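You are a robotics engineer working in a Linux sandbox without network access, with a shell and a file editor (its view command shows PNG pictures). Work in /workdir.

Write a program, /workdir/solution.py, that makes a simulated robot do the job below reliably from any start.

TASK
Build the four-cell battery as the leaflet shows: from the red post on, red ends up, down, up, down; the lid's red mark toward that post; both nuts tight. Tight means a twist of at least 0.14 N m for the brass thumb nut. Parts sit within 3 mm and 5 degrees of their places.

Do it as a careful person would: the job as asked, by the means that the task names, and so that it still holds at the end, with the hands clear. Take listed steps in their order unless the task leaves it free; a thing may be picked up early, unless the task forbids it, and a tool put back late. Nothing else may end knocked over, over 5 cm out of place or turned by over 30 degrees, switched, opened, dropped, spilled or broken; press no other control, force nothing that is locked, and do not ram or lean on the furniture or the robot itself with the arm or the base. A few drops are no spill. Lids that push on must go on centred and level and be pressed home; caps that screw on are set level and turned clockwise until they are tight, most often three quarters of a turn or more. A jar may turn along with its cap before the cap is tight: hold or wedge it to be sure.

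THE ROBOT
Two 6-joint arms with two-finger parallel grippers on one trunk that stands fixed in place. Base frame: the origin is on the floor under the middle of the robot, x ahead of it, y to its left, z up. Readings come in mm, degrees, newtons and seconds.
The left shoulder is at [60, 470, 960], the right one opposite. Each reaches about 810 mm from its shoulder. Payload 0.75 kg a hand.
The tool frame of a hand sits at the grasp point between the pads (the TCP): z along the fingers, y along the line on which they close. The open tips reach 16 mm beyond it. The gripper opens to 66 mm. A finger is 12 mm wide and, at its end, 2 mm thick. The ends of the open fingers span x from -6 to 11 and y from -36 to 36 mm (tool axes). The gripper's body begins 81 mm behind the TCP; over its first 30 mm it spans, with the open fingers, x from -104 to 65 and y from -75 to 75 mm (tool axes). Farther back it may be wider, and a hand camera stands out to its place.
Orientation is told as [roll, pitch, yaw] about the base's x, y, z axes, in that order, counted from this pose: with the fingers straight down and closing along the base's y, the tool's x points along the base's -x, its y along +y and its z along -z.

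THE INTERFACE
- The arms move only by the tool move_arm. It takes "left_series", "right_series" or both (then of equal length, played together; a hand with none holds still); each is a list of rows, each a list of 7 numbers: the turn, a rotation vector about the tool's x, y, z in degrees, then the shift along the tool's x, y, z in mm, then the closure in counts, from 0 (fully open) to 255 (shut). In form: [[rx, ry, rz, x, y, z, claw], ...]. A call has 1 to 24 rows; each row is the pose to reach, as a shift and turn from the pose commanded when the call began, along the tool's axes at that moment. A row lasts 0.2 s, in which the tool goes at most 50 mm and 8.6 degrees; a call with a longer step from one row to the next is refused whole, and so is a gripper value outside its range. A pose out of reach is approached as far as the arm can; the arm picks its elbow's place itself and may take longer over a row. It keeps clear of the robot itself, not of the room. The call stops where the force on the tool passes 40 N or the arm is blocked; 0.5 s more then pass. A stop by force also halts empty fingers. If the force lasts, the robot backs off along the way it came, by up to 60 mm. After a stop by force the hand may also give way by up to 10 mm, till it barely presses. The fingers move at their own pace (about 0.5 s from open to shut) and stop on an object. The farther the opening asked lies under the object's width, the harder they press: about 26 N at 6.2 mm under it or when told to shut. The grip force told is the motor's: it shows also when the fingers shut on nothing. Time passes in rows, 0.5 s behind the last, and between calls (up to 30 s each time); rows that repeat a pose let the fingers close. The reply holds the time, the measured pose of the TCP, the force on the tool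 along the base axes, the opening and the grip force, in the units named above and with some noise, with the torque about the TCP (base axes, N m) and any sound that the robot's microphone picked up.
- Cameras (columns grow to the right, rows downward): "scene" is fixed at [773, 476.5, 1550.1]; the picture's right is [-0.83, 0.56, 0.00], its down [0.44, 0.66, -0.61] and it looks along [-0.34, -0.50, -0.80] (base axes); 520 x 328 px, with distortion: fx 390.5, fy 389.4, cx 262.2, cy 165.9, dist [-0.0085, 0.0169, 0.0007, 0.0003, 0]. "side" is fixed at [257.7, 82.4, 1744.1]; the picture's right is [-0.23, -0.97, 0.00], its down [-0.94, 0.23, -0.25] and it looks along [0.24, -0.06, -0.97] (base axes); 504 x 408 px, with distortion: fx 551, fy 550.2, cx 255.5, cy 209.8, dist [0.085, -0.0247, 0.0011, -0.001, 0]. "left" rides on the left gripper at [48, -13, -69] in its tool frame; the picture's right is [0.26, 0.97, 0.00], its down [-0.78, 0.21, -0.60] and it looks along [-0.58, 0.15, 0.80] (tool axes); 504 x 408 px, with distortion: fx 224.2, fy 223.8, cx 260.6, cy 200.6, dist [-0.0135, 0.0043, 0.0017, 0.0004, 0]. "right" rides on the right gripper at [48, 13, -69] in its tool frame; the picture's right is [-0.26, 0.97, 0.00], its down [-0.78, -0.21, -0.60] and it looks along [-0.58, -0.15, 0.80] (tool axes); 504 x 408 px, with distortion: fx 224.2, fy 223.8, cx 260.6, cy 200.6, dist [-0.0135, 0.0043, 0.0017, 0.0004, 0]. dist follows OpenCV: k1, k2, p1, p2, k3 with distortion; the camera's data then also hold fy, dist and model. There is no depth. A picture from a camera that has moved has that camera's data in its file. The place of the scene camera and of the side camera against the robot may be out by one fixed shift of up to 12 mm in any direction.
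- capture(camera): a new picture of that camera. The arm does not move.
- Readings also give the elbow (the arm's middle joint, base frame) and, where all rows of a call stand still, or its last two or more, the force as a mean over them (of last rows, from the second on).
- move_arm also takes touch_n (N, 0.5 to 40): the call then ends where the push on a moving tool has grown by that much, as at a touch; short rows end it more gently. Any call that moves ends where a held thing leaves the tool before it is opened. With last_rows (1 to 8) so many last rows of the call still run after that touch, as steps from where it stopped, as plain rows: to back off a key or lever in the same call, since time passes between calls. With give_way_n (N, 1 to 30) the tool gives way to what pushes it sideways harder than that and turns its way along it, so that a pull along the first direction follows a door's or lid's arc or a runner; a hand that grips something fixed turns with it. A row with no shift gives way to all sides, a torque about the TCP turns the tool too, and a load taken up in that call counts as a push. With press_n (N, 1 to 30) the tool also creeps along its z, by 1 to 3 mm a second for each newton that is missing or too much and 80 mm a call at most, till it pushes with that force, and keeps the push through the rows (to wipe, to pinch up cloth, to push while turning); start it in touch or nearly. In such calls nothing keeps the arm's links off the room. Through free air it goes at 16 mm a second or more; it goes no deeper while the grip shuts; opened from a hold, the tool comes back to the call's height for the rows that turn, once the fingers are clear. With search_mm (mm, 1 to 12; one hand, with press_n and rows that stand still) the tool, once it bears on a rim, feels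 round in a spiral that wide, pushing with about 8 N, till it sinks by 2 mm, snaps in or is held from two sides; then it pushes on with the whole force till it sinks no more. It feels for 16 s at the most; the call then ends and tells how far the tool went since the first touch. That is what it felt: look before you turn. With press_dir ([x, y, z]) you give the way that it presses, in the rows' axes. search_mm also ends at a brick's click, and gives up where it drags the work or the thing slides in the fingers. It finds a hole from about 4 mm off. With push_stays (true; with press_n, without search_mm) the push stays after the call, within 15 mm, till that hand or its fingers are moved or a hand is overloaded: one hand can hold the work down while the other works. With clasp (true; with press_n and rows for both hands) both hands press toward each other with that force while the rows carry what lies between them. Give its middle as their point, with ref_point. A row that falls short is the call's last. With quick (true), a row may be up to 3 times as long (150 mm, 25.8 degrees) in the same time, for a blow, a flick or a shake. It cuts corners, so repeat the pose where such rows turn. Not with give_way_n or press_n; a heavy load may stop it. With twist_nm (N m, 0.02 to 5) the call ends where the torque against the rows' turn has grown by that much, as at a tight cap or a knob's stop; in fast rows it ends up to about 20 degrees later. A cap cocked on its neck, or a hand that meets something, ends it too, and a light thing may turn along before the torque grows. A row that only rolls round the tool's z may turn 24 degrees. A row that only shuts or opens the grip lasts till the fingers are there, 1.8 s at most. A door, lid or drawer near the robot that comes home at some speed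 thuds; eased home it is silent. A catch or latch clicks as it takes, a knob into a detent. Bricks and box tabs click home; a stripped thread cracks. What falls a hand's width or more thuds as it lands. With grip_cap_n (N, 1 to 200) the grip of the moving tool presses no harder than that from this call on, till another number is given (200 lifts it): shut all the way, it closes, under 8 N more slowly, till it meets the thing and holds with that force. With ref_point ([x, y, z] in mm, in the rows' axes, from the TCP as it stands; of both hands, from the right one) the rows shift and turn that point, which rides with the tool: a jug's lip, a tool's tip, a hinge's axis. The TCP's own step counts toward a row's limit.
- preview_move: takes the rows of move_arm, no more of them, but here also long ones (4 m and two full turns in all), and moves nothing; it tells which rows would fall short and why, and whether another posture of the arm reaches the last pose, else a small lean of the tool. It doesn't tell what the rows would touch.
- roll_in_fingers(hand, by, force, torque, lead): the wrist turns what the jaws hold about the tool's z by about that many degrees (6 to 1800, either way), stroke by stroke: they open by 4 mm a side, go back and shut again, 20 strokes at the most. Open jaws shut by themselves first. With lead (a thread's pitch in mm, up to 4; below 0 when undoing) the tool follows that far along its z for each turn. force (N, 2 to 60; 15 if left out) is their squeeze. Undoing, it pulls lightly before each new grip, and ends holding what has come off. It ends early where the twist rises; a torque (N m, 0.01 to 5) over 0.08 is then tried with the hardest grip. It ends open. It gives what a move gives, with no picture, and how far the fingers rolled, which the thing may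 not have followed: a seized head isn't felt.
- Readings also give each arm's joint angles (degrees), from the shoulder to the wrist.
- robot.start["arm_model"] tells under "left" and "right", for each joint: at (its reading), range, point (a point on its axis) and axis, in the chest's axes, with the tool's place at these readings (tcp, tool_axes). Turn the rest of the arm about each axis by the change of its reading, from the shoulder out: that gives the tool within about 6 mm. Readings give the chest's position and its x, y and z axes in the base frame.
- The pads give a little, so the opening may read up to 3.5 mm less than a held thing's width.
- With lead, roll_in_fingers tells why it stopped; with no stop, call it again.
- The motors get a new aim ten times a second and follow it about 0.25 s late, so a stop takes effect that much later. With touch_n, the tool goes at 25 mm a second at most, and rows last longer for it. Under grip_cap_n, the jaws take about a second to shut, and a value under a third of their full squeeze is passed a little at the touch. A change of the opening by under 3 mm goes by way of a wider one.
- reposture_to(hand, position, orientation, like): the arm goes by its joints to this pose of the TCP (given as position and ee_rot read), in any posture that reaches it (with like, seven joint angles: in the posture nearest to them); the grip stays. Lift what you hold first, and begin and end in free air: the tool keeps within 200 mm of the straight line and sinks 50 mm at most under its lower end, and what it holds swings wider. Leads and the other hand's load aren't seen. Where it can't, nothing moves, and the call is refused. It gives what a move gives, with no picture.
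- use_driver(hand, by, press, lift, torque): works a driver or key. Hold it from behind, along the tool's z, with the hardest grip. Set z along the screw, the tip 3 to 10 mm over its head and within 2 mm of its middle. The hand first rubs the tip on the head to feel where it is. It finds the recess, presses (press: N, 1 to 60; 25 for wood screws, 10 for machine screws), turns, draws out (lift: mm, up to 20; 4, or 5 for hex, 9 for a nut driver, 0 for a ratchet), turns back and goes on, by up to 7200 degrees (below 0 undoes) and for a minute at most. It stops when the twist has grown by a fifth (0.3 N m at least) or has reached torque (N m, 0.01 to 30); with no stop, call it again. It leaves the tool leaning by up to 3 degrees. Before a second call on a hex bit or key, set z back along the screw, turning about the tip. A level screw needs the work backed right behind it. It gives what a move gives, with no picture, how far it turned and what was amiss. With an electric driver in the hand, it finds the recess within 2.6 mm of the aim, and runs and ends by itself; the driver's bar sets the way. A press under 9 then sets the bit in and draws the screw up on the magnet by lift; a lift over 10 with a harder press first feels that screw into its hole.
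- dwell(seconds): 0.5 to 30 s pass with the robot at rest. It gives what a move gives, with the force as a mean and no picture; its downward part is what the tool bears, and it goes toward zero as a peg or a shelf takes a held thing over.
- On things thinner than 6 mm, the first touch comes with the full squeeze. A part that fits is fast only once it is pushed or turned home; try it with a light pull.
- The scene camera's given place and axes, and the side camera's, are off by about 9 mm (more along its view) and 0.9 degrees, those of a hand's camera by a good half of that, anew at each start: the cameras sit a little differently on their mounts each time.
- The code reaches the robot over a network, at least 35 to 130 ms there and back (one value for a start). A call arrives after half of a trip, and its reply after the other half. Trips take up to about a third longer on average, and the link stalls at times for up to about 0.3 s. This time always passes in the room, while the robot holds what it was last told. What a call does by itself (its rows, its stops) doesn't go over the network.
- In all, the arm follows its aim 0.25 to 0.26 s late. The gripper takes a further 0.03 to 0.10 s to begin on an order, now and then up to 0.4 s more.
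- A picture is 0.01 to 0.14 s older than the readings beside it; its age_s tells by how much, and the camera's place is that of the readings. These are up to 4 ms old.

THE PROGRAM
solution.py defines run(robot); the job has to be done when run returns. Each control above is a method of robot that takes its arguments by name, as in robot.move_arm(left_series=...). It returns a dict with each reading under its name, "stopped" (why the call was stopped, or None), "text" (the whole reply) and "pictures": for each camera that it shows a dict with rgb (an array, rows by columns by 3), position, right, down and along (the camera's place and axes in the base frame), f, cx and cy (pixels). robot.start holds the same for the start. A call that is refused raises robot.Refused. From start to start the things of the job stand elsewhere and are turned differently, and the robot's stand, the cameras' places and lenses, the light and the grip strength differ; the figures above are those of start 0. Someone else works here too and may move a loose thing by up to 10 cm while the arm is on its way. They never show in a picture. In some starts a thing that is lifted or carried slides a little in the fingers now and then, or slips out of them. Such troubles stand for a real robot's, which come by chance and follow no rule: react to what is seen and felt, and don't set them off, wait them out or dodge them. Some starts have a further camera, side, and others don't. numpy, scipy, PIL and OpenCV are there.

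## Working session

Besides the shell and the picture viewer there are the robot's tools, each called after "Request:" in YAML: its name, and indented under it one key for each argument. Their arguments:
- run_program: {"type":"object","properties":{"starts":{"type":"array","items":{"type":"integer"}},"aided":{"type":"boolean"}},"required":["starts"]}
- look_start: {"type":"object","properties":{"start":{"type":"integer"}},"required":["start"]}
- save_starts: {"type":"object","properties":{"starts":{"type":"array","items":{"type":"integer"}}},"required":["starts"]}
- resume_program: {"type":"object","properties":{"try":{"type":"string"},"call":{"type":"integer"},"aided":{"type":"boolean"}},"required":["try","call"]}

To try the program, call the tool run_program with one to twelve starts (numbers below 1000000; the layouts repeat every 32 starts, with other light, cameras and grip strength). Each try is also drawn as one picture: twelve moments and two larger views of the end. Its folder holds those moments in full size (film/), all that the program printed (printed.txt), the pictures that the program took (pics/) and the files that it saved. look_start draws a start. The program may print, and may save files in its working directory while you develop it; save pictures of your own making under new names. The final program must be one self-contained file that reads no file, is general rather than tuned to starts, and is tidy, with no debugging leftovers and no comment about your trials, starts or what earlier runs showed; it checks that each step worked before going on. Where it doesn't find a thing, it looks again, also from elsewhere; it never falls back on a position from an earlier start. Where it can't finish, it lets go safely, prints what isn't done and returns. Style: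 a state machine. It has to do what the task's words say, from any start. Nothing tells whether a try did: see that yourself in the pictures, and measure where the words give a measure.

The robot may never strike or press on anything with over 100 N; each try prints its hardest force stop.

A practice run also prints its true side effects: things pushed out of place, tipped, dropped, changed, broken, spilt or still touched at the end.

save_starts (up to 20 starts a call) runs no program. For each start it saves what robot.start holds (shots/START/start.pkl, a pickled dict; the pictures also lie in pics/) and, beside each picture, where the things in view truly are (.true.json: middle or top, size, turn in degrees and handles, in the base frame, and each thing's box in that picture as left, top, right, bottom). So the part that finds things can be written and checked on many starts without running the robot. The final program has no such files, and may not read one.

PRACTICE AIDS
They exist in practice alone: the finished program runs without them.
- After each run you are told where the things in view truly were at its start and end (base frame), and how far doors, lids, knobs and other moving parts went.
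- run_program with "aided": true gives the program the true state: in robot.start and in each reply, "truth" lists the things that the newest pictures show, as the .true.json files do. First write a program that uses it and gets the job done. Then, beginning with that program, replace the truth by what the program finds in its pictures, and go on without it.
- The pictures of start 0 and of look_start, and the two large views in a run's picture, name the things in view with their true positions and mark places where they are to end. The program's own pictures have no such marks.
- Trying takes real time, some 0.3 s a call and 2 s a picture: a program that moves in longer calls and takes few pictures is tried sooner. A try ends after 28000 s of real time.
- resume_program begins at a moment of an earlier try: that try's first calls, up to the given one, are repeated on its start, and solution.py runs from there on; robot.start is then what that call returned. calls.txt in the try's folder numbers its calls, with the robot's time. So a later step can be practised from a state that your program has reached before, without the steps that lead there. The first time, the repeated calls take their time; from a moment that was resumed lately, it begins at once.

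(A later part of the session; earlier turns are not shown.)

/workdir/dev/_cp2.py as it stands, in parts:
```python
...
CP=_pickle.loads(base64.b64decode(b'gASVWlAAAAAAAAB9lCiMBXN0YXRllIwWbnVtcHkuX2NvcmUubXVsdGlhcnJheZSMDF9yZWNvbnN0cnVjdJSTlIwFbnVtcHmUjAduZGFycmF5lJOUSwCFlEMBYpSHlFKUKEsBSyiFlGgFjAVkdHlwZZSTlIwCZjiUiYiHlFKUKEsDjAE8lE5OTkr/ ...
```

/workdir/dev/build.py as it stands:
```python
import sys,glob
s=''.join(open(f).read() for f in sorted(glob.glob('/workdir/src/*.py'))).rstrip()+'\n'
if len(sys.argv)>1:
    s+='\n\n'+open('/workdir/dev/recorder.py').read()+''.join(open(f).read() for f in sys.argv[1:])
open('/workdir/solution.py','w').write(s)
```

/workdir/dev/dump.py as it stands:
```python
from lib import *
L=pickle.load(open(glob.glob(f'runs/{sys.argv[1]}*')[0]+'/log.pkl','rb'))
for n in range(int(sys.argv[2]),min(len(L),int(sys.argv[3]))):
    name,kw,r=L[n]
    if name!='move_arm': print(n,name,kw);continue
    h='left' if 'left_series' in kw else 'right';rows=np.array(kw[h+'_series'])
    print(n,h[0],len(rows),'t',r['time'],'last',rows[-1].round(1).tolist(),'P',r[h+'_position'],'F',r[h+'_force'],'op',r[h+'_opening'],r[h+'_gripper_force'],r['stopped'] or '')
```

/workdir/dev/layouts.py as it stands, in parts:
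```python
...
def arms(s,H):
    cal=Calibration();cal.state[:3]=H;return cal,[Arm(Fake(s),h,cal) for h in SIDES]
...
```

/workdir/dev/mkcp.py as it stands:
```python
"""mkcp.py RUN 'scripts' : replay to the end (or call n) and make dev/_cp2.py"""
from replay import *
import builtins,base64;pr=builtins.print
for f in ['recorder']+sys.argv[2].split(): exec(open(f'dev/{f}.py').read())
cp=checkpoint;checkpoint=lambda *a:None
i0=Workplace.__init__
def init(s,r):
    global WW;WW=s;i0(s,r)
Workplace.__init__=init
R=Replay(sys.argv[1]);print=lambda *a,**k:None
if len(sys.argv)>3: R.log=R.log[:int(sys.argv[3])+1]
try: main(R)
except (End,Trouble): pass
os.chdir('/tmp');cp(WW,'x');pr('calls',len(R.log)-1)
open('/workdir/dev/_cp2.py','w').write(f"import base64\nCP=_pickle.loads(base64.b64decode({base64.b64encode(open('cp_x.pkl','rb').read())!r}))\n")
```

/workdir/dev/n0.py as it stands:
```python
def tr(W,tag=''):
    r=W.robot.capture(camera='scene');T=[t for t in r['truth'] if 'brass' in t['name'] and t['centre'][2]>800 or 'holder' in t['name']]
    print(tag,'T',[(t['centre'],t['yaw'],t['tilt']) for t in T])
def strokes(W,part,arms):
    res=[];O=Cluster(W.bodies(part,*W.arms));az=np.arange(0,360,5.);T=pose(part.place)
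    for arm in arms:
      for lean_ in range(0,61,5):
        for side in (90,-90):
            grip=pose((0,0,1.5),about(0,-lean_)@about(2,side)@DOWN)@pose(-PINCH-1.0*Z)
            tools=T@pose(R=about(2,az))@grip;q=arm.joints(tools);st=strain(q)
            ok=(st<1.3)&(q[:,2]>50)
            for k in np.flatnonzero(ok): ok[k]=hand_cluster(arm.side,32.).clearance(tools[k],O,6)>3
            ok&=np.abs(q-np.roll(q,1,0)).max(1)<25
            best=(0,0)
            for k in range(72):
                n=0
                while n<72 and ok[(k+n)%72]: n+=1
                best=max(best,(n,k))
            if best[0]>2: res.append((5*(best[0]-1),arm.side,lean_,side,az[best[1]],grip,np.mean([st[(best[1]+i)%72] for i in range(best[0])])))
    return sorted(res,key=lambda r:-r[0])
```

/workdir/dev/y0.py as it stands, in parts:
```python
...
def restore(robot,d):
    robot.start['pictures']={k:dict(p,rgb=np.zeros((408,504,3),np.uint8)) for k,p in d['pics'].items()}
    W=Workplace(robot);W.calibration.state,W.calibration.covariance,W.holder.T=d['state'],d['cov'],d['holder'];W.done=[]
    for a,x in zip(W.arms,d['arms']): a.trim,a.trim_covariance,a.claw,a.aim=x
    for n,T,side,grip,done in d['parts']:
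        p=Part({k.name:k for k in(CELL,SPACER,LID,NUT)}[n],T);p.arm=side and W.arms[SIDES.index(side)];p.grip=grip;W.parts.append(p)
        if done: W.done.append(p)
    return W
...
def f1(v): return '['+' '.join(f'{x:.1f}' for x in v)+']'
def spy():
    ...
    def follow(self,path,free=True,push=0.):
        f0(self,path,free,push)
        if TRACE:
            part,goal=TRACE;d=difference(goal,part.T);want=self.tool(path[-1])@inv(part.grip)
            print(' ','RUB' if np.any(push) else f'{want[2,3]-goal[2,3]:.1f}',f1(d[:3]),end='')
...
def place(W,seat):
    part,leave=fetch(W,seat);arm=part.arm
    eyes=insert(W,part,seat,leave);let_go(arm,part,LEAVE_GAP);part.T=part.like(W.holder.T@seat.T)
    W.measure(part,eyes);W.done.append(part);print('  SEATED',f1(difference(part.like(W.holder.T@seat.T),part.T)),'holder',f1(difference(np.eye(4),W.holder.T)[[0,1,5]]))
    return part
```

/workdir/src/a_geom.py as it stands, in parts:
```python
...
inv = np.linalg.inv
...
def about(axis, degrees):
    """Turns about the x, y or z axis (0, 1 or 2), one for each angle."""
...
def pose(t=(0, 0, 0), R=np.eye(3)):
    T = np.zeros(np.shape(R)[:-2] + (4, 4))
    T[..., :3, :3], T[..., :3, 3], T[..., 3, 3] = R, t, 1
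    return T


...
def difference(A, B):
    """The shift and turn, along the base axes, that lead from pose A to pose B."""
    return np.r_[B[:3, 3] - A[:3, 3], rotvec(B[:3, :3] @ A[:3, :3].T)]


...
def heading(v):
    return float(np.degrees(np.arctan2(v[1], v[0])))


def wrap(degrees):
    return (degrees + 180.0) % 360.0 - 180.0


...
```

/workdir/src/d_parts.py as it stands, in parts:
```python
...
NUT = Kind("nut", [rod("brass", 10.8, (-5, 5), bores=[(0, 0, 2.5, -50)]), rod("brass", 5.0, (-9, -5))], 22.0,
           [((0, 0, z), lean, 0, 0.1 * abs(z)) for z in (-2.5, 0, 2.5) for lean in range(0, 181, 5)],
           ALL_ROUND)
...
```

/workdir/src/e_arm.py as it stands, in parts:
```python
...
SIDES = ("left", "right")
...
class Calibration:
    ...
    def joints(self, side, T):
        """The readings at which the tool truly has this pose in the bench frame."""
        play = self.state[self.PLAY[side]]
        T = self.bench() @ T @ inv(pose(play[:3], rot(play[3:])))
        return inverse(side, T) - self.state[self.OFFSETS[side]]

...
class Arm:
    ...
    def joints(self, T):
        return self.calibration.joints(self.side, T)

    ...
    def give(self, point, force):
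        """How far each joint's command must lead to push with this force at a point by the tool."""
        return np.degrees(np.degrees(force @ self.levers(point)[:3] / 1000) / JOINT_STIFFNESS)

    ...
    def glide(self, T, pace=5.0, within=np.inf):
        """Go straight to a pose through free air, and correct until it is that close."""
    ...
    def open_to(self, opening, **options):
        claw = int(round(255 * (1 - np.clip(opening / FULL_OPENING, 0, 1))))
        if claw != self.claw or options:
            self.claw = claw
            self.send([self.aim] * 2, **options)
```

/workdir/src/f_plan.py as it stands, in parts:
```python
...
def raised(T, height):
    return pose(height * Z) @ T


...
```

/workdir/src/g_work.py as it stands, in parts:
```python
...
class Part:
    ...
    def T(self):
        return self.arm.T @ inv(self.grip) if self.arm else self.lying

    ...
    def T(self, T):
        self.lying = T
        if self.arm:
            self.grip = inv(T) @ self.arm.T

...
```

```bash
cd /workdir; cut -c1-330 runs/024_start9/out.txt | head -64
```

```text
100 left 45 -90 355.0
 f3:0.58/38 1.1mm0.1d f7:0.56/38 0.3mm0.0d T [([535.0, 22.0, 851.0], -23.0, 0), ([535.0, -39.0, 807.0], -90.0, 0)]

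S 0 op 20.5 at [0.9 -0.1 0.1 0.0 0.0 -0.3] end [1.1 0.5 -0.1 -0.7 0.7 0.9] F [-7.1  4.3  2.7] M [-0.11 -0.11  0.15] axis 0.202 q [-31.6   53.84  52.32 -49.15  57.37  83.31] None  T [([535.0, 21.0, 851.0], -125.0, 0), ([535.0, -40.0, 807.0], -90.0, 0)]
 f17:0.18/12 0.0mm0.0d nut [-0.9 62.0 93.9]
S 1 op 20.9 at [-0.0 -1.1 0.8 -0.4 -0.0 0.0] end [0.7 -0.7 0.2 -0.9 0.5 0.7] F [-7.3  4.2  4. ] M [-0.02 -0.13  0.1 ] axis 0.143 q [-31.67  53.86  52.34 -49.4   57.27  83.68] None  T [([535.0, 21.0, 850.0], 133.0, 0), ([535.0, -40.0, 807.0], -90.0, 0)]
 f24:0.17/10 0.0mm0.0d nut [-0.9 62.0 93.9]
S 2 op 20.9 at [-0.8 -0.7 1.1 0.2 0.0 -0.3] end [0.3 0.1 0.7 -0.9 0.7 0.5] F [-7.1  4.2  2.3] M [-0.04 -0.12  0.13] axis 0.176 q [-31.56  53.95  52.08 -49.24  57.67  83.57] None  T [([535.0, 22.0, 850.0], 36.0, 1), ([535.0, -39.0, 807.0], -90.0, 1)]
 f32:0.37/24 0.8mm0.0d nut [-1.0 61.9 93.0]
S 3 op 20.5 at [-0.3 0.1 0.9 0.2 0.0 -0.0] end [1.7 0.1 0.4 -0.7 0.5 0.7] F [-6.5  2.9  1.4] M [-0.14 -0.14  0.14] axis 0.185 q [-31.61  54.05  51.98 -49.09  57.44  83.45] None  T [([536.0, 22.0, 850.0], -60.0, 1), ([535.0, -39.0, 807.0], -90.0, 1)]
 f39:0.38/26 0.8mm0.1d nut [-0.8 61.2 92.7]
S 4 op 20.5 at [-0.3 -0.5 -0.6 -0.2 -0.1 -0.1] end [0.5 0.6 -0.6 -0.7 0.8 0.9] F [-8.4  6.2  4.1] M [-0.12 -0.06  0.12] axis 0.181 q [-31.63  54.13  52.06 -49.15  57.23  83.31] None  T [([536.0, 22.0, 850.0], -163.0, 1), ([535.0, -39.0, 807.0], -90.0, 1)]
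 f47:0.34/21 0.2mm0.0d nut [-0.8 61.4 92.6]
S 5 op 20.9 at [0.1 -0.1 -1.4 -0.1 -0.2 0.1] end [1.9 0.6 -1.4 -0.7 0.8 1.0] F [-8.5  5.6  2.9] M [-0.08 -0.03  0.13] axis 0.199 q [-31.57  54.27  52.05 -49.33  57.23  83.39] None  T [([536.0, 21.0, 850.0], 96.0, 1), ([536.0, -40.0, 807.0], -90.0, 1)]
 f56:0.30/19 0.6mm0.1d nut [-0.7 60.8 92.4]
S 6 op 20.9 at [1.3 -0.1 -0.1 0.0 -0.2 -0.4] end [-0.2 -0.3 -0.7 -0.6 1.0 1.1] F [-6.6  3.3  2.6] M [-0.04 -0.16  0.26] axis 0.298 q [-31.8   54.12  52.16 -49.16  57.11  82.85] None  T [([535.0, 21.0, 849.0], 13.0, 0), ([535.0, -40.0, 807.0], -90.0, 0)]
 f63:0.35/24 0.2mm0.0d nut [-0.7 61.0 92.3]
S 7 op 20.5 at [-0.2 -0.3 -1.9 -0.1 0.2 -0.1] end [-3.8 -1.7 -2.1 -0.1 0.3 53.1] F [-1.8  1.3  0.6] M [-0.22  0.01 -0.15] axis -0.147 q [-43.95  40.4   78.82   4.25  13.71  -6.27] the left arm was stopped: stopped in row 8 (left hand): the torque grew by the amount asked; the commanded pose is now the measured one  T [([535.0, 2
checkpoint stop 67
1 [-0.2 0.4 -0.1 -0.2 0.2 -1.4] F [ 1.5 -1.6  0.3] M [-0.11 -0.22  0.14] axis 0.139 q [-43.46  40.34  78.95  -1.53  13.6    0.43] None  T [([535.0, 21.0, 849.0], -6.0, 0), ([535.0, -40.0, 807.0], -90.0, 0)]
2 [0.3 0.3 -0.4 -0.4 0.4 -2.6] F [-6.   5.1  6.6] M [-0.14 -0.1   0.07] axis 0.082 q [-43.02  40.45  78.78  -6.49  13.75   6.16] None  T [([536.0, 21.0, 849.0], -6.0, 0), ([535.0, -40.0, 807.0], -91.0, 0)]
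3 [0.4 0.2 -0.4 -0.4 0.5 -3.8] F [-3.8  2.4  6.6] M [-0.11 -0.06  0.11] axis 0.120 q [-42.63  40.5   78.68 -10.92  14.    11.47] None  T [([536.0, 21.0, 849.0], -7.0, 0), ([535.0, -40.0, 807.0], -91.0, 0)]
4 [0.3 0.2 -0.3 -0.3 0.4 -5.2] F [-4.5  3.   4.2] M [-0.12 -0.07  0.12] axis 0.131 q [-42.29  40.52  78.62 -14.92  14.32  16.67] None  T [([535.0, 21.0, 849.0], -8.0, 0), ([535.0, -40.0, 807.0], -91.0, 0)]
5 [0.4 0.2 -0.3 -0.2 0.4 -6.8] F [-4.4  2.3  6.5] M [-0.09 -0.09  0.18] axis 0.193 q [-41.86  40.62  78.38 -19.29  14.99  22.33] None  T [([535.0, 21.0, 849.0], -9.0, 0), ([535.0, -40.0, 807.0], -91.0, 0)]
6 [1.0 0.2 -0.3 -0.5 0.2 -8.6] F [-3.   2.3  8. ] M [-0.05 -0.03  0.12] axis 0.128 q [-41.29  40.75  78.33 -25.12  15.35  29.58] None  T [([536.0, 21.0, 849.0], -9.0, 0), ([535.0, -40.0, 807.0], -91.0, 0)]
7 [0.7 0.3 -0.4 -0.3 0.3 -10.4] F [-3.5  1.3  5.8] M [-0.03 -0.17  0.24] axis 0.252 q [-40.85  40.88  78.   -28.78  16.46  34.67] None  T [([535.0, 21.0, 849.0], -10.0, 0), ([535.0, -40.0, 807.0], -91.0, 0)]
8 [0.5 0.4 -0.4 -0.1 0.3 -11.7] F [-3.   2.   4.9] M [-0.02 -0.21  0.15] axis 0.158 q [-40.54  40.99  77.71 -30.89  17.4   37.89] None  T [([535.0, 21.0, 849.0], -10.0, 0), ([535.0, -40.0, 807.0], -91.0, 0)]
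9 [1.1 0.6 -0.5 -0.1 0.4 -13.2] F [-5.3  3.8  5.4] M [-0.03 -0.07  0.21] axis 0.227 q [-40.06  41.23  77.23 -33.69  18.56  41.81] None  T [([536.0, 21.0, 849.0], -10.0, 0), ([535.0, -40.0, 807.0], -91.0, 0)]
10 [1.4 0.7 -0.5 -0.1 0.5 -14.7] F [-5.2  3.7  5.6] M [-0.03 -0.11  0.25] axis 0.268 q [-39.6   41.47  76.74 -36.2   19.82  45.46] None  T [([536.0, 21.0, 849.0], -10.0, 0), ([535.0, -40.0, 807.0], -91.0, 0)]
11 [1.7 0.5 -0.6 -0.2 0.3 -16.0] F [-6.3  4.1  7.1] M [-0.01 -0.07  0.14] axis 0.164 q [-39.25  41.69  76.41 -38.35  20.63  48.66] None  T [([536.0, 21.0, 849.0], -10.0, 0), ([535.0, -40.0, 807.0], -91.0, 0)]
12 [1.8 0.7 -0.7 0.0 0.2 -17.9] F [-4.2  2.3  5.2] M [-0.09 -0.12  0.22] axis 0.237 q [-38.81  41.96  75.88 -40.28  22.01  52.14] None  T [([536.0, 21.0, 849.0], -11.0, 0), ([535.0, -40.0, 807.0], -91.0, 0)]
13 [2.0 0.6 -0.8 -0.0 0.1 -19.2] F [-5.1  2.8  6.5] M [-0.09 -0.07  0.21] axis 0.231 q [-38.48  42.19  75.55 -41.99  22.88  54.88] None  T [([536.0, 21.0, 849.0], -11.0, 0), ([535.0, -40.0, 807.0], -91.0, 0)]
time: 1034.8
left_position: [534.2, 26.5, 866.0]
left_ee_rot: [0.7, -46.6, -60.4]
left_force: [-4.2, 2.7, 7.1]
left_mean force: [-4.36, 3.12, 6.46]
left_wrist_torque: [-0.06, -0.06, 0.18]
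left_opening: 20.9
left_gripper_force: 20.7
left_joint angles: [38.5, 42.2, 0.0, 75.4, 41.4, 23.1, -54.5]
left_elbow: [251.9, 317.0, 1142.1]
right_position: [331.5, -301.3, 1011.6]
right_ee_rot: [0.1, -0.6, 30.1]
right_force: [-1.5, 0.4, -0.4]
right_mean force: [0.05, 0.08, -0.14]
right_wrist_torque: [0.01, 0.0, 0.01]
right_opening: 66.1
right_gripper_force: 0.1
right_joint angles: [31.8, -7.0, 0.0, 107.3, 0.1, 79.1, 1.7]
right_elbow: [78.8, -458.2, 1265.1]
chest position: [-0.2, -0.0, 960.0]
chest axes: [[1.0, 0.0, 0.0001], [0.0, 1.0, 0.0], [-0.0001, 0.0, 1.0]]
 T [([535.0, 21.0, 849.0], -11.0, 0), ([535.0, -40.0, 807.0], -90.0, 0)]
```

```bash
cd /workdir; python3 dev/dump.py 024_start9 54 68 | cut -c1-150; python3 dev/mkcp.py 024_start9 'y0 _cp2 n0 n3' 56; cp dev/_cp2.py dev/_cp3.py
cat > dev/n4.py <<'E'
def main(robot):
    spy();W=restore(robot,CP);part=[p for p in W.parts if p.kind is NUT and p.place[2]>50][0]
    n,side,l,sd,a0,grip,_=strokes(W,part,W.arms)[0];arm=W.arms[SIDES.index(side)];print(n,side,l,sd,a0)
    c=np.array([-.3,61,92.3]);grip=pose(-1.5*Z)@grip@pose(2*Z)
    def tools(a): return pose(c)@pose(R=about(2,a))@grip
    def rd():
        A=[]
        for k in range(3):
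            if k: W.readings.update(robot.dwell(seconds=.5))
            F=np.array(W.readings[side+'_force']);M=np.array(W.readings[side+'_wrist_torque']);A.append(M+np.cross(arm.T[:3,3]-c,F)/1000)
        return f"F {F} Mxy {np.mean(A,0)[:2]} Mz {np.array(A)[:,2]}"
    for k,(shut,n) in enumerate([(0,25),(0,25),(1,25),(1,25),(1,25),(1,25),(0,25),(1,25),(1,25),(1,60),(1,60),(1,25),(0,25)]):
        arm.open_to(32);arm.follow(arm.joints(tools(np.linspace(a0+(heading(arm.T[:2,2])-heading(tools(a0)[:2,2]))%360 if k==0 else a0,a0+n,15 if k==0 else int(n/7)+2)[1:])));arm.glide(tools(a0+n),within=1.5)
        if shut: arm.open_to(0)
        print('S',shut,n,'op',arm.opening,end=' ');dz=(arm.T@inv(grip))[2,3]-c[2]
        path=arm.joints(raised(tools(np.linspace(a0+n,a0,int(n/4)+2)[1:]),dz))
        arm.follow(path,free=False,push=arm.give(c,-1.5*Z))
        print('end',f1(difference(tools(a0),arm.T)),rd(),end=' ');tr(W)
    print([e[2].keys() for e in robot.log if e[0]=='move_arm'][-1])
E
python3 dev/build.py dev/y0.py dev/_cp3.py dev/n0.py dev/n4.py
```

```text
54 l 2 t 998.2 last [-0.0, 0.0, 0.0, 0.0, 0.0, -0.0, 131.0] P [537.4, 26.7, 865.3] F [-4.3, 3.2, 0.4] op 31.9 0.0 
55 l 18 t 1002.4 last [-67.7, 0.4, -68.9, -16.7, -13.0, 3.3, 131.0] P [522.1, 15.4, 863.4] F [1.5, -1.8, -0.2] op 31.9 0.1 
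56 capture {'camera': 'left'}
57 l 4 t 1003.9 last [-0.3, 0.0, -0.1, -1.4, 2.1, 1.6, 131.0] P [523.4, 16.0, 863.2] F [-0.6, 0.4, -1.0] op 31.9 0.1 
58 l 2 t 1005.1 last [0.0, -0.0, 0.0, 0.0, 0.0, 0.0, 255.0] P [523.6, 15.8, 863.1] F [4.1, -6.3, 0.3] op 20.9 20.9 
59 l 16 t 1008.9 last [68.0, -0.4, 68.9, -3.3, 9.7, 14.6, 255.0] P [536.5, 25.3, 867.8] F [-6.6, 3.3, 2.6] op 20.1 20.9 
60 capture {'camera': 'scene'}
61 l 2 t 1010.1 last [0.0, 0.0, 0.0, -0.0, 0.0, 0.0, 131.0] P [536.1, 25.5, 864.9] F [-8.2, 5.1, 0.6] op 32.3 0.1 
62 l 18 t 1014.2 last [-67.9, 0.3, -69.0, -14.8, -13.3, 3.4, 131.0] P [522.1, 17.5, 863.7] F [-2.7, 4.0, -0.3] op 32.3 0.0 
63 capture {'camera': 'left'}
64 l 4 t 1015.8 last [0.4, -0.1, 0.1, 0.2, -1.9, 0.4, 131.0] P [521.8, 15.5, 861.0] F [0.9, -2.0, -1.8] op 32.3 0.0 
65 l 2 t 1016.9 last [-0.0, -0.0, 0.0, 0.0, 0.0, 0.0, 255.0] P [522.2, 15.2, 861.2] F [1.3, -2.0, 0.3] op 20.5 21.1 
66 l 16 t 1019.7 last [67.4, -0.3, 68.7, -4.6, 13.1, 16.8, 255.0] P [528.9, 22.9, 867.5] F [-1.8, 1.3, 0.6] op 20.5 21.3 stopped in row 8 (left hand):
67 capture {'camera': 'scene'}
replay ends at 57 move_arm
calls 56
```

Request:
resume_program:
  try: "024_start9"
  call: 512
  aided: true

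```text
start 9: the program ran to its end; ended at 1133 s after 97 calls; force stops 0; side effects: lp lid is still touched; picture: runs/025_start9/film.png
truly, at the start (base frame, mm): teal cell middle [490.0, 200.0, 769.0], turned 0.0 degrees; teal cell middle [490.0, 95.0, 769.0], turned 0.0 degrees; teal cell middle [550.0, 200.0, 769.0], turned 0.0 degrees; teal cell middle [550.0, 95.0, 769.0], turned 0.0 degrees; white spacer middle [490.0, -225.0, 763.0], turned -90.0 degrees; grey contact lid middle [560.0, -225.0, 774.0], turned -90.0 degrees; brass thumb nut middle [476.0, -54.0, 766.0], turned 31.0 degrees; brass thumb nut middle [429.0, 9.0, 757.0], turned 110.0 degrees; roll stick middle [545.0, 352.0, 816.0], turned to -0.0 degrees (shut -25.0, open 25.0); cell holder middle [535.0, -40.0, 807.0], turned -90.0 degrees; cream pack board middle [525.0, -40.0, 758.0], turned -90.0 degrees; transmitter power button middle [545.0, 400.0, 792.0], slid to -0.0 (shut 0.0, open 2.0); radio transmitter middle [568.0, 400.0, 771.0], turned -90.0 degrees; throttle stick middle [533.0, 448.0, 813.0], turned to -25.0 degrees (shut -25.0, open 25.0); cell leaflet middle [705.0, -10.0, 883.0], turned -90.0 degrees; arming switch middle [600.0, 468.0, 806.0], turned to -25.0 degrees (shut -25.0, open 25.0)
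truly, at the end (base frame, mm): teal cell middle [534.0, -77.0, 799.0], turned 171.0 degrees; teal cell middle [536.0, -28.0, 799.0], turned -90.0 degrees; teal cell middle [535.0, -53.0, 799.0], turned -99.0 degrees; teal cell middle [535.0, -3.0, 799.0], turned -31.0 degrees; white spacer middle [535.0, -40.0, 823.0], turned 89.0 degrees; grey contact lid middle [535.0, -40.0, 842.0], turned -90.0 degrees; brass thumb nut middle [535.0, 20.0, 849.0], turned -70.0 degrees; brass thumb nut middle [429.0, 9.0, 757.0], turned 110.0 degrees; cell holder middle [535.0, -41.0, 807.0], turned -90.0 degrees; cream pack board middle [525.0, -40.0, 758.0], turned -90.0 degrees; cell leaflet middle [705.0, -10.0, 883.0], turned -90.0 degrees; roll stick middle [545.0, 352.0, 816.0], turned to -0.0 degrees (shut -25.0, open 25.0); transmitter power button middle [545.0, 400.0, 792.0], slid to -0.0 (shut 0.0, open 2.0); radio transmitter middle [568.0, 400.0, 771.0], turned -90.0 degrees; voltage checker middle [910.0, 101.0, 756.0], turned -10.0 degrees; motor bell middle [836.0, -230.0, 925.0], turned to 0.0 degrees (shut 0.0, open 360.0)
truly, parts that move: roll stick turns from -25 (shut) to 25 (open) degrees: -0 at the start, -0 to -0 on the way, -0 at the end; transmitter power button slides from 0 (shut) to 2 (open) mm: -0 at the start, -0 to -0 on the way, -0 at the end; throttle stick turns from -25 (shut) to 25 (open) degrees: -25 at the start, -25 to -25 on the way, -25 at the end; arming switch turns from -25 (shut) to 25 (open) degrees: -25 at the start, -25 to -25 on the way, -25 at the end; motor bell turns from 0 (shut) to 360 (open) degrees: 0 at the start, 0 to 0 on the way, 0 at the end
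calls 97 cpu 1
```

```bash
cd /workdir; cut -c1-430 runs/025_start9/out.txt | head -64
```

```text
100 left 45 -90 355.0
S 0 25 op 31.9 end [4.0 5.1 -1.4 0.3 -0.2 0.5] F [-6.9  5.1  4.4] Mxy [-0.04 -0.17] Mz [0.2  0.22 0.18]  T [([542.0, 21.0, 850.0], 96.0, 4), ([538.0, -40.0, 808.0], -90.0, 4)]
S 0 25 op 31.9 end [-3.1 -3.2 -1.1 0.2 -0.1 -0.3] F [-4.9  0.4  4.9] Mxy [-0.08 -0.07] Mz [0.11 0.12 0.13]  T [([533.0, 21.0, 850.0], 96.0, 1), ([534.0, -40.0, 807.0], -90.0, 1)]
S 1 25 op 20.9 end [-0.1 0.7 -0.8 0.3 0.0 -0.1] F [-6.7  4.1  5.2] Mxy [-0.11 -0.09] Mz [0.18 0.17 0.1 ]  T [([535.0, 21.0, 849.0], 71.0, 0), ([535.0, -40.0, 807.0], -90.0, 0)]
S 1 25 op 20.1 end [0.2 0.3 -0.3 0.1 0.4 0.4] F [-7.9  4.3  5.4] Mxy [-0.11 -0.1 ] Mz [0.13 0.15 0.16]  T [([536.0, 21.0, 849.0], 47.0, 1), ([535.0, -40.0, 807.0], -90.0, 1)]
S 1 25 op 20.5 end [0.7 1.3 -0.7 0.2 0.2 0.3] F [-6.1  2.8  4.2] Mxy [-0.07 -0.11] Mz [0.22 0.17 0.18]  T [([536.0, 21.0, 849.0], 21.0, 0), ([536.0, -40.0, 807.0], -90.0, 0)]
S 1 25 op 20.9 end [0.1 1.0 -0.9 0.3 0.0 0.3] F [-7.3  3.6  4.4] Mxy [-0.06 -0.07] Mz [0.21 0.15 0.14]  T [([536.0, 21.0, 849.0], 10.0, 0), ([535.0, -40.0, 807.0], -90.0, 0)]
S 0 25 op 32.7 end [-0.5 1.4 -7.7 0.7 0.3 -0.3] F [-2.1  1.8  2.3] Mxy [0.07 0.01] Mz [-0.01  0.02 -0.02]  T [([535.0, 21.0, 849.0], 10.0, 0), ([535.0, -40.0, 807.0], -90.0, 0)]
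S 1 25 op 20.5 end [1.2 0.9 -0.7 0.2 0.6 0.8] F [-8.1  5.9  5.6] Mxy [-0.03 -0.03] Mz [0.2  0.18 0.19]  T [([536.0, 21.0, 849.0], -9.0, 1), ([535.0, -40.0, 807.0], -91.0, 1)]
S 1 25 op 20.9 end [-0.2 0.4 -0.2 0.3 0.5 0.4] F [-6.3  3.1  3.8] Mxy [-0.09 -0.12] Mz [0.28 0.23 0.21]  T [([535.0, 21.0, 849.0], -12.0, 0), ([535.0, -40.0, 807.0], -91.0, 0)]
S 1 60 op 20.9 end [1.1 1.2 -0.6 -0.0 0.9 0.9] F [-6.   3.3  5.5] Mxy [-0.04 -0.1 ] Mz [0.24 0.2  0.21]  T [([536.0, 21.0, 849.0], -46.0, 1), ([535.0, -40.0, 807.0], -91.0, 1)]
S 1 60 op 20.9 end [1.6 -0.3 -0.6 -0.2 0.9 0.8] F [-7.4  4.2  5.7] Mxy [-0.1  -0.06] Mz [0.28 0.18 0.15]  T [([537.0, 21.0, 849.0], -59.0, 1), ([536.0, -40.0, 807.0], -91.0, 1)]
S 1 25 op 20.9 end [0.8 0.3 -0.9 0.1 0.4 0.6] F [-7.4  5.   5.8] Mxy [-0.09 -0.07] Mz [0.19 0.19 0.17]  T [([536.0, 20.0, 849.0], -70.0, 0), ([535.0, -41.0, 807.0], -91.0, 0)]
S 0 25 op 31.9 end [-0.3 3.9 -6.2 0.9 0.4 0.1] F [-7.5  4.5  2. ] Mxy [-0.03 -0.05] Mz [0.17 0.12 0.17]  T [([535.0, 20.0, 849.0], -70.0, 0), ([535.0, -41.0, 807.0], -90.0, 0)]
dict_keys(['stopped', 'time', 'left_position', 'left_ee_rot', 'left_force', 'left_wrist_torque', 'left_opening', 'left_gripper_force', 'left_joint angles', 'left_elbow', 'right_position', 'right_ee_rot', 'right_force', 'right_wrist_torque', 'right_opening', 'right_gripper_force', 'right_joint angles', 'right_elbow', "left joints allow a turn about the tool's z of", 'chest position', 'chest axes', 'truth', 'pictures'])
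```

```bash
cd /workdir; cat > dev/n4.py <<'E'
def main(robot):
    spy();W=restore(robot,CP);part=[p for p in W.parts if p.kind is NUT and p.place[2]>50][0]
    n,side,l,sd,a0,grip,_=strokes(W,part,W.arms)[0];arm=W.arms[SIDES.index(side)];print(n,side,l,sd,a0)
    c=np.array([-.3,61,92.3]);grip=pose(-0.5*Z)@grip@pose(2*Z)
    def tools(a): return pose(c)@pose(R=about(2,a))@grip
    def rd():
        F=np.array(W.readings[side+'_force']);M=np.array(W.readings[side+'_wrist_torque']);return f"{(M+np.cross(arm.T[:3,3]-c,F)/1000)[2]:.2f}"
    def now(): return a0+wrap(heading(arm.T[:2,2])-heading(tools(a0)[:2,2]))
    levels=[.04,.06,.08,.1,.12,.14,.17,.2,.25,.3];n=45;miss=0
    for k in range(26):
        if k: arm.open_to(32)
        arm.follow(arm.joints(tools(np.linspace(now(),a0+n,int(abs(now()-a0-n)/7)+2)[1:])));arm.glide(tools(a0+n),within=1.5)
        arm.open_to(0)
        print('S',levels[0],'op',arm.opening,end=' ');dz=(arm.T@inv(grip))[2,3]-c[2]
        path=arm.joints(raised(tools(np.linspace(a0+n,a0,int(n/3)+2)[1:]),dz));stop=False
        s0=arm.send;arm.send=lambda aims,**o:s0(aims,twist_nm=levels[0])
        try: arm.follow(path,free=False,push=arm.give(c,-1.*Z));miss+=1
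        except Trouble as e: stop=str(e)[25:45];levels.pop(0);miss=0
        del arm.send
        print(f'turned {a0+n-now():.0f}',stop,rd(),end=' ');tr(W)
        if not levels or miss>5: break
E
python3 dev/build.py dev/y0.py dev/_cp3.py dev/n0.py dev/n4.py
```

```text
(no output)
```

Request:
resume_program:
  try: "024_start9"
  call: 512
  aided: true

```text
start 9: the program ran to its end; ended at 1192 s after 116 calls; force stops 0; side effects: none; picture: runs/026_start9/film.png
truly, at the start (base frame, mm): teal cell middle [490.0, 200.0, 769.0], turned 0.0 degrees; teal cell middle [490.0, 95.0, 769.0], turned 0.0 degrees; teal cell middle [550.0, 200.0, 769.0], turned 0.0 degrees; teal cell middle [550.0, 95.0, 769.0], turned 0.0 degrees; white spacer middle [490.0, -225.0, 763.0], turned -90.0 degrees; grey contact lid middle [560.0, -225.0, 774.0], turned -90.0 degrees; brass thumb nut middle [476.0, -54.0, 766.0], turned 31.0 degrees; brass thumb nut middle [429.0, 9.0, 757.0], turned 110.0 degrees; roll stick middle [545.0, 352.0, 816.0], turned to -0.0 degrees (shut -25.0, open 25.0); cell holder middle [535.0, -40.0, 807.0], turned -90.0 degrees; cream pack board middle [525.0, -40.0, 758.0], turned -90.0 degrees; transmitter power button middle [545.0, 400.0, 792.0], slid to -0.0 (shut 0.0, open 2.0); radio transmitter middle [568.0, 400.0, 771.0], turned -90.0 degrees; throttle stick middle [533.0, 448.0, 813.0], turned to -25.0 degrees (shut -25.0, open 25.0); cell leaflet middle [705.0, -10.0, 883.0], turned -90.0 degrees; arming switch middle [600.0, 468.0, 806.0], turned to -25.0 degrees (shut -25.0, open 25.0)
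truly, at the end (base frame, mm): teal cell middle [534.0, -77.0, 799.0], turned 170.0 degrees; teal cell middle [535.0, -28.0, 799.0], turned -91.0 degrees; teal cell middle [534.0, -53.0, 799.0], turned -100.0 degrees; teal cell middle [535.0, -4.0, 799.0], turned -31.0 degrees; white spacer middle [534.0, -41.0, 823.0], turned 90.0 degrees; grey contact lid middle [535.0, -41.0, 842.0], turned -90.0 degrees; brass thumb nut middle [535.0, 20.0, 849.0], turned -110.0 degrees; brass thumb nut middle [429.0, 9.0, 757.0], turned 110.0 degrees; cell holder middle [535.0, -41.0, 807.0], turned -90.0 degrees; cream pack board middle [525.0, -40.0, 758.0], turned -90.0 degrees; cell leaflet middle [705.0, -10.0, 883.0], turned -90.0 degrees; roll stick middle [545.0, 352.0, 816.0], turned to -0.0 degrees (shut -25.0, open 25.0); transmitter power button middle [545.0, 400.0, 792.0], slid to -0.0 (shut 0.0, open 2.0); radio transmitter middle [568.0, 400.0, 771.0], turned -90.0 degrees; voltage checker middle [910.0, 101.0, 756.0], turned -10.0 degrees; motor bell middle [836.0, -230.0, 925.0], turned to 0.0 degrees (shut 0.0, open 360.0)
truly, parts that move: roll stick turns from -25 (shut) to 25 (open) degrees: -0 at the start, -0 to -0 on the way, -0 at the end; transmitter power button slides from 0 (shut) to 2 (open) mm: -0 at the start, -0 to -0 on the way, -0 at the end; throttle stick turns from -25 (shut) to 25 (open) degrees: -25 at the start, -25 to -25 on the way, -25 at the end; arming switch turns from -25 (shut) to 25 (open) degrees: -25 at the start, -25 to -25 on the way, -25 at the end; motor bell turns from 0 (shut) to 360 (open) degrees: 0 at the start, 0 to 0 on the way, 0 at the end
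                            ~~~~~~~~~^^^^^^^^^^^^^^^^^^^^^^^^
  File "solution.py", line 813, in glide
    raise Trouble(f"the {self.side} arm is held up")
<run_path>.Trouble: the left arm is held up

calls 116 cpu 1
```

```bash
cd /workdir; cut -c1-230 runs/026_start9/out.txt | head -64
```

```text
100 left 45 -90 355.0
S 0.04 op 20.1 turned 32  stopped in row 13 ( -0.14  T [([536.0, 21.0, 849.0], 63.0, 1), ([535.0, -40.0, 807.0], -90.0, 1)]
S 0.06 op 20.5 turned 45 False 0.25  T [([536.0, 21.0, 849.0], 17.0, 0), ([535.0, -40.0, 807.0], -90.0, 0)]
S 0.06 op 20.5 turned 45 False 0.24  T [([536.0, 21.0, 849.0], -23.0, 1), ([536.0, -40.0, 807.0], -90.0, 1)]
S 0.06 op 20.5 turned 12  stopped in row 5 (l -0.19  T [([535.0, 21.0, 849.0], -24.0, 0), ([535.0, -40.0, 807.0], -90.0, 0)]
S 0.08 op 20.9 turned 11  stopped in row 6 (l -0.21  T [([536.0, 21.0, 849.0], -24.0, 1), ([535.0, -40.0, 807.0], -90.0, 1)]
S 0.1 op 20.9 turned 9  stopped in row 4 (l -0.23  T [([536.0, 21.0, 849.0], -24.0, 0), ([535.0, -40.0, 807.0], -90.0, 0)]
S 0.12 op 20.9 turned 12  stopped in row 6 (l -0.15  T [([537.0, 21.0, 849.0], -24.0, 1), ([536.0, -40.0, 807.0], -90.0, 1)]
S 0.14 op 20.9 turned 11  stopped in row 5 (l -0.19  T [([535.0, 21.0, 849.0], -24.0, 0), ([535.0, -40.0, 807.0], -90.0, 0)]
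S 0.17 op 20.9 turned 13  stopped in row 6 (l -0.16  T [([537.0, 21.0, 849.0], -24.0, 1), ([536.0, -40.0, 807.0], -90.0, 1)]
S 0.2 op 20.9 turned 44 False 0.30  T [([535.0, 21.0, 849.0], -58.0, 0), ([535.0, -40.0, 807.0], -90.0, 0)]
S 0.2 op 20.5 turned 10  stopped in row 5 (l -0.14  T [([536.0, 21.0, 849.0], -57.0, 0), ([535.0, -40.0, 807.0], -90.0, 0)]
S 0.25 op 20.5 turned 45 False 0.24  T [([534.0, 21.0, 849.0], -91.0, 1), ([534.0, -40.0, 807.0], -90.0, 1)]
S 0.25 op 20.5 turned 44  stopped in row 17 ( -0.24  T [([536.0, 21.0, 849.0], -90.0, 0), ([535.0, -40.0, 807.0], -91.0, 0)]
S 0.3 op 20.1 turned 44 False 0.17  T [([535.0, 21.0, 849.0], -94.0, 0), ([535.0, -40.0, 807.0], -91.0, 0)]
S 0.3 op 20.5 turned 44 False 0.24  T [([535.0, 21.0, 849.0], -111.0, 0), ([535.0, -40.0, 807.0], -91.0, 0)]
S 0.3 op 20.9 turned 44 False 0.25  T [([535.0, 21.0, 849.0], -110.0, 0), ([535.0, -40.0, 807.0], -91.0, 0)]
Traceback (most recent call last):
  File "solution.py", line 1336, in run
    try: main(R)
         ~~~~^^^
  File "solution.py", line 1432, in main
    arm.follow(arm.joints(tools(np.linspace(now(),a0+n,int(abs(now()-a0-n)/7)+2)[1:])));arm.glide(tools(a0+n),within=1.5)
                                                                                        ~~~~~~~~~^^^^^^^^^^^^^^^^^^^^^^^^
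  File "solution.py", line 813, in glide
    raise Trouble(f"the {self.side} arm is held up")
<run_path>.Trouble: the left arm is held up
```

```bash
cd /workdir; sed -n '21,32p' runs/019_start9/out.txt | cut -c1-900; grep -h LOWER runs/019_start*/out.txt | cut -c1-260 | head -12
```

```text
== spacer right 25@90 call 197
 f199:0.98/345 0.3mm0.1d f203:0.97/350 0.3mm0.1d f209:0.73/262 0.1mm0.5d f214:0.70/252 0.1mm0.2d f215:0.88/193 0.2mm0.8d f217:0.66/230 0.3mm0.5d f218:0.88/175 0.5mm0.5d
  LOWER [-0.2 -0.1 39.4 -0.1 0.1 0.2] 25@-89 right  32.4 [0.5 -0.2 34.9]  RUB [-0.4 -1.2 31.8]  24.8 [0.8 -0.3 30.8]  RUB [-2.2 -1.0 24.9]  17.9 [-0.6 -0.3 21.9]  RUB [-2.4 -0.7 17.9]  10.9 [-0.7 -0.6 16.4]  RUB [-4.7 -0.8 11.7]  4.7 [-2.9 -0.7 9.5]
 f234:0.66/209 0.5mm0.4d f235:0.90/183 0.1mm0.4d f237:0.64/207 0.1mm0.3d f238:0.90/188 0.2mm0.3d
  LOWER [-0.3 -0.9 37.5 -0.1 0.2 -0.1] 25@-88 right  30.5 [-0.2 -0.3 27.2]  20.2 [0.4 0.1 18.4]  11.4 [1.5 0.3 17.1]  RUB [-0.3 -0.8 12.7]  5.7 [-0.5 -0.5 5.4]  1.2 [-0.6 -0.7 1.7]
 f254:0.77/160 1.4mm0.5d f255:0.84/161 0.4mm1.2d  SEATED [0.0 -0.4 1.0 0.0 -0.8 0.1] holder [-0.6 -0.7 -0.1]
checkpoint spacer 259
== lid right 30@-90 call 260
 f263:0.72/254 0.8mm0.1d f266:0.67/247 0.2mm0.1d f270:0.69/259 0.3mm0.1d f274:0.60/223 0.0mm0.1d f275:0.62/84 0.4mm0.4d f277:0.59/219 0.4mm0.4d f278:0.67/185 0.1mm0.1d
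  LOWER [0.6 -0.4 32.0 -0.2 -0.0 0.2] 30@-90 right  25.0 [0.3 -0.5 26.9]  19.9 [-0.1 -0.2 21.0]  14.0 [-0.0 -0.3 16.1]  9.1 [0.3 -0.2 11.3]  4.3 [0.2 -0.2 6.4]  1.2 [0.1 0.1 3.2]  1.2 [-0.0 0.0 2.8]
 f292:0.69/235 1.4mm0.5d f293:0.71/206 0.3mm0.1d  SEATED [0.0 -0.2 1.2 0.1 -0.3 0.2] holder [-0.6 -0.6 -0.1]
checkpoint lid 297
  LOWER [0.6 0.5 15.4 0.0 -0.1 0.1] 46@-97 right  8.4 [-0.7 -0.6 7.4]  1.2 [-0.1 0.1 1.2]
  LOWER [-0.2 -0.0 14.9 0.4 0.1 0.0] 59@90 left  7.9 [-0.6 0.6 6.8]  1.2 [0.0 0.5 0.2]
  LOWER [-0.2 -0.1 16.1 -0.1 0.0 -0.1] 76@90 left  9.1 [0.4 -0.2 10.5]  3.5 [0.9 -1.8 10.3]  RUB [-2.2 0.4 4.1]  1.2 [-2.2 0.5 0.3]
  LOWER [-0.1 0.0 15.1 0.1 0.2 0.2] 56@90 left  8.1 [-0.1 0.4 6.7]  1.2 [-0.5 0.4 0.5]
  LOWER [-0.1 -0.3 15.6 0.1 0.1 -0.0] 59@90 left  8.6 [0.1 -0.3 9.7]  2.7 [-0.4 0.1 3.2]  1.2 [-0.8 -0.0 1.7]
  LOWER [-0.0 -0.0 16.3 0.0 0.1 0.2] 35@-118 right  9.3 [0.7 0.7 10.2]  3.2 [1.7 1.4 10.4]  RUB [-0.9 -1.1 3.7]  1.2 [0.1 -1.2 2.5]
  LOWER [0.1 0.5 13.4 0.1 0.2 0.1] 56@89 left  6.4 [0.3 0.2 4.9]  1.2 [-0.4 -0.2 0.2]
  LOWER [0.2 -0.2 15.2 0.4 0.0 0.0] 70@90 left  8.2 [-0.4 -0.1 9.1]  2.1 [0.3 -0.7 4.4]  RUB [0.0 1.2 1.2]
  LOWER [0.6 0.1 14.7 -0.1 0.1 -0.1] 20@-100 right  7.7 [1.0 1.2 10.7]  RUB [-0.7 -0.4 8.6]  1.6 [-1.0 -0.6 2.5]
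  LOWER [-0.2 -0.1 39.4 -0.1 0.1 0.2] 25@-89 right  32.4 [0.5 -0.2 34.9]  RUB [-0.4 -1.2 31.8]  24.8 [0.8 -0.3 30.8]  RUB [-2.2 -1.0 24.9]  17.9 [-0.6 -0.3 21.9]  RUB [-2.4 -0.7 17.9]  10.9 [-0.7 -0.6 16.4]  RUB [-4.7 -0.8 11.7]  4.7 [-2.9 -0.7 9.5]
  LOWER [-0.3 -0.9 37.5 -0.1 0.2 -0.1] 25@-88 right  30.5 [-0.2 -0.3 27.2]  20.2 [0.4 0.1 18.4]  11.4 [1.5 0.3 17.1]  RUB [-0.3 -0.8 12.7]  5.7 [-0.5 -0.5 5.4]  1.2 [-0.6 -0.7 1.7]
  LOWER [0.6 -0.4 32.0 -0.2 -0.0 0.2] 30@-90 right  25.0 [0.3 -0.5 26.9]  19.9 [-0.1 -0.2 21.0]  14.0 [-0.0 -0.3 16.1]  9.1 [0.3 -0.2 11.3]  4.3 [0.2 -0.2 6.4]  1.2 [0.1 0.1 3.2]  1.2 [-0.0 0.0 2.8]
```

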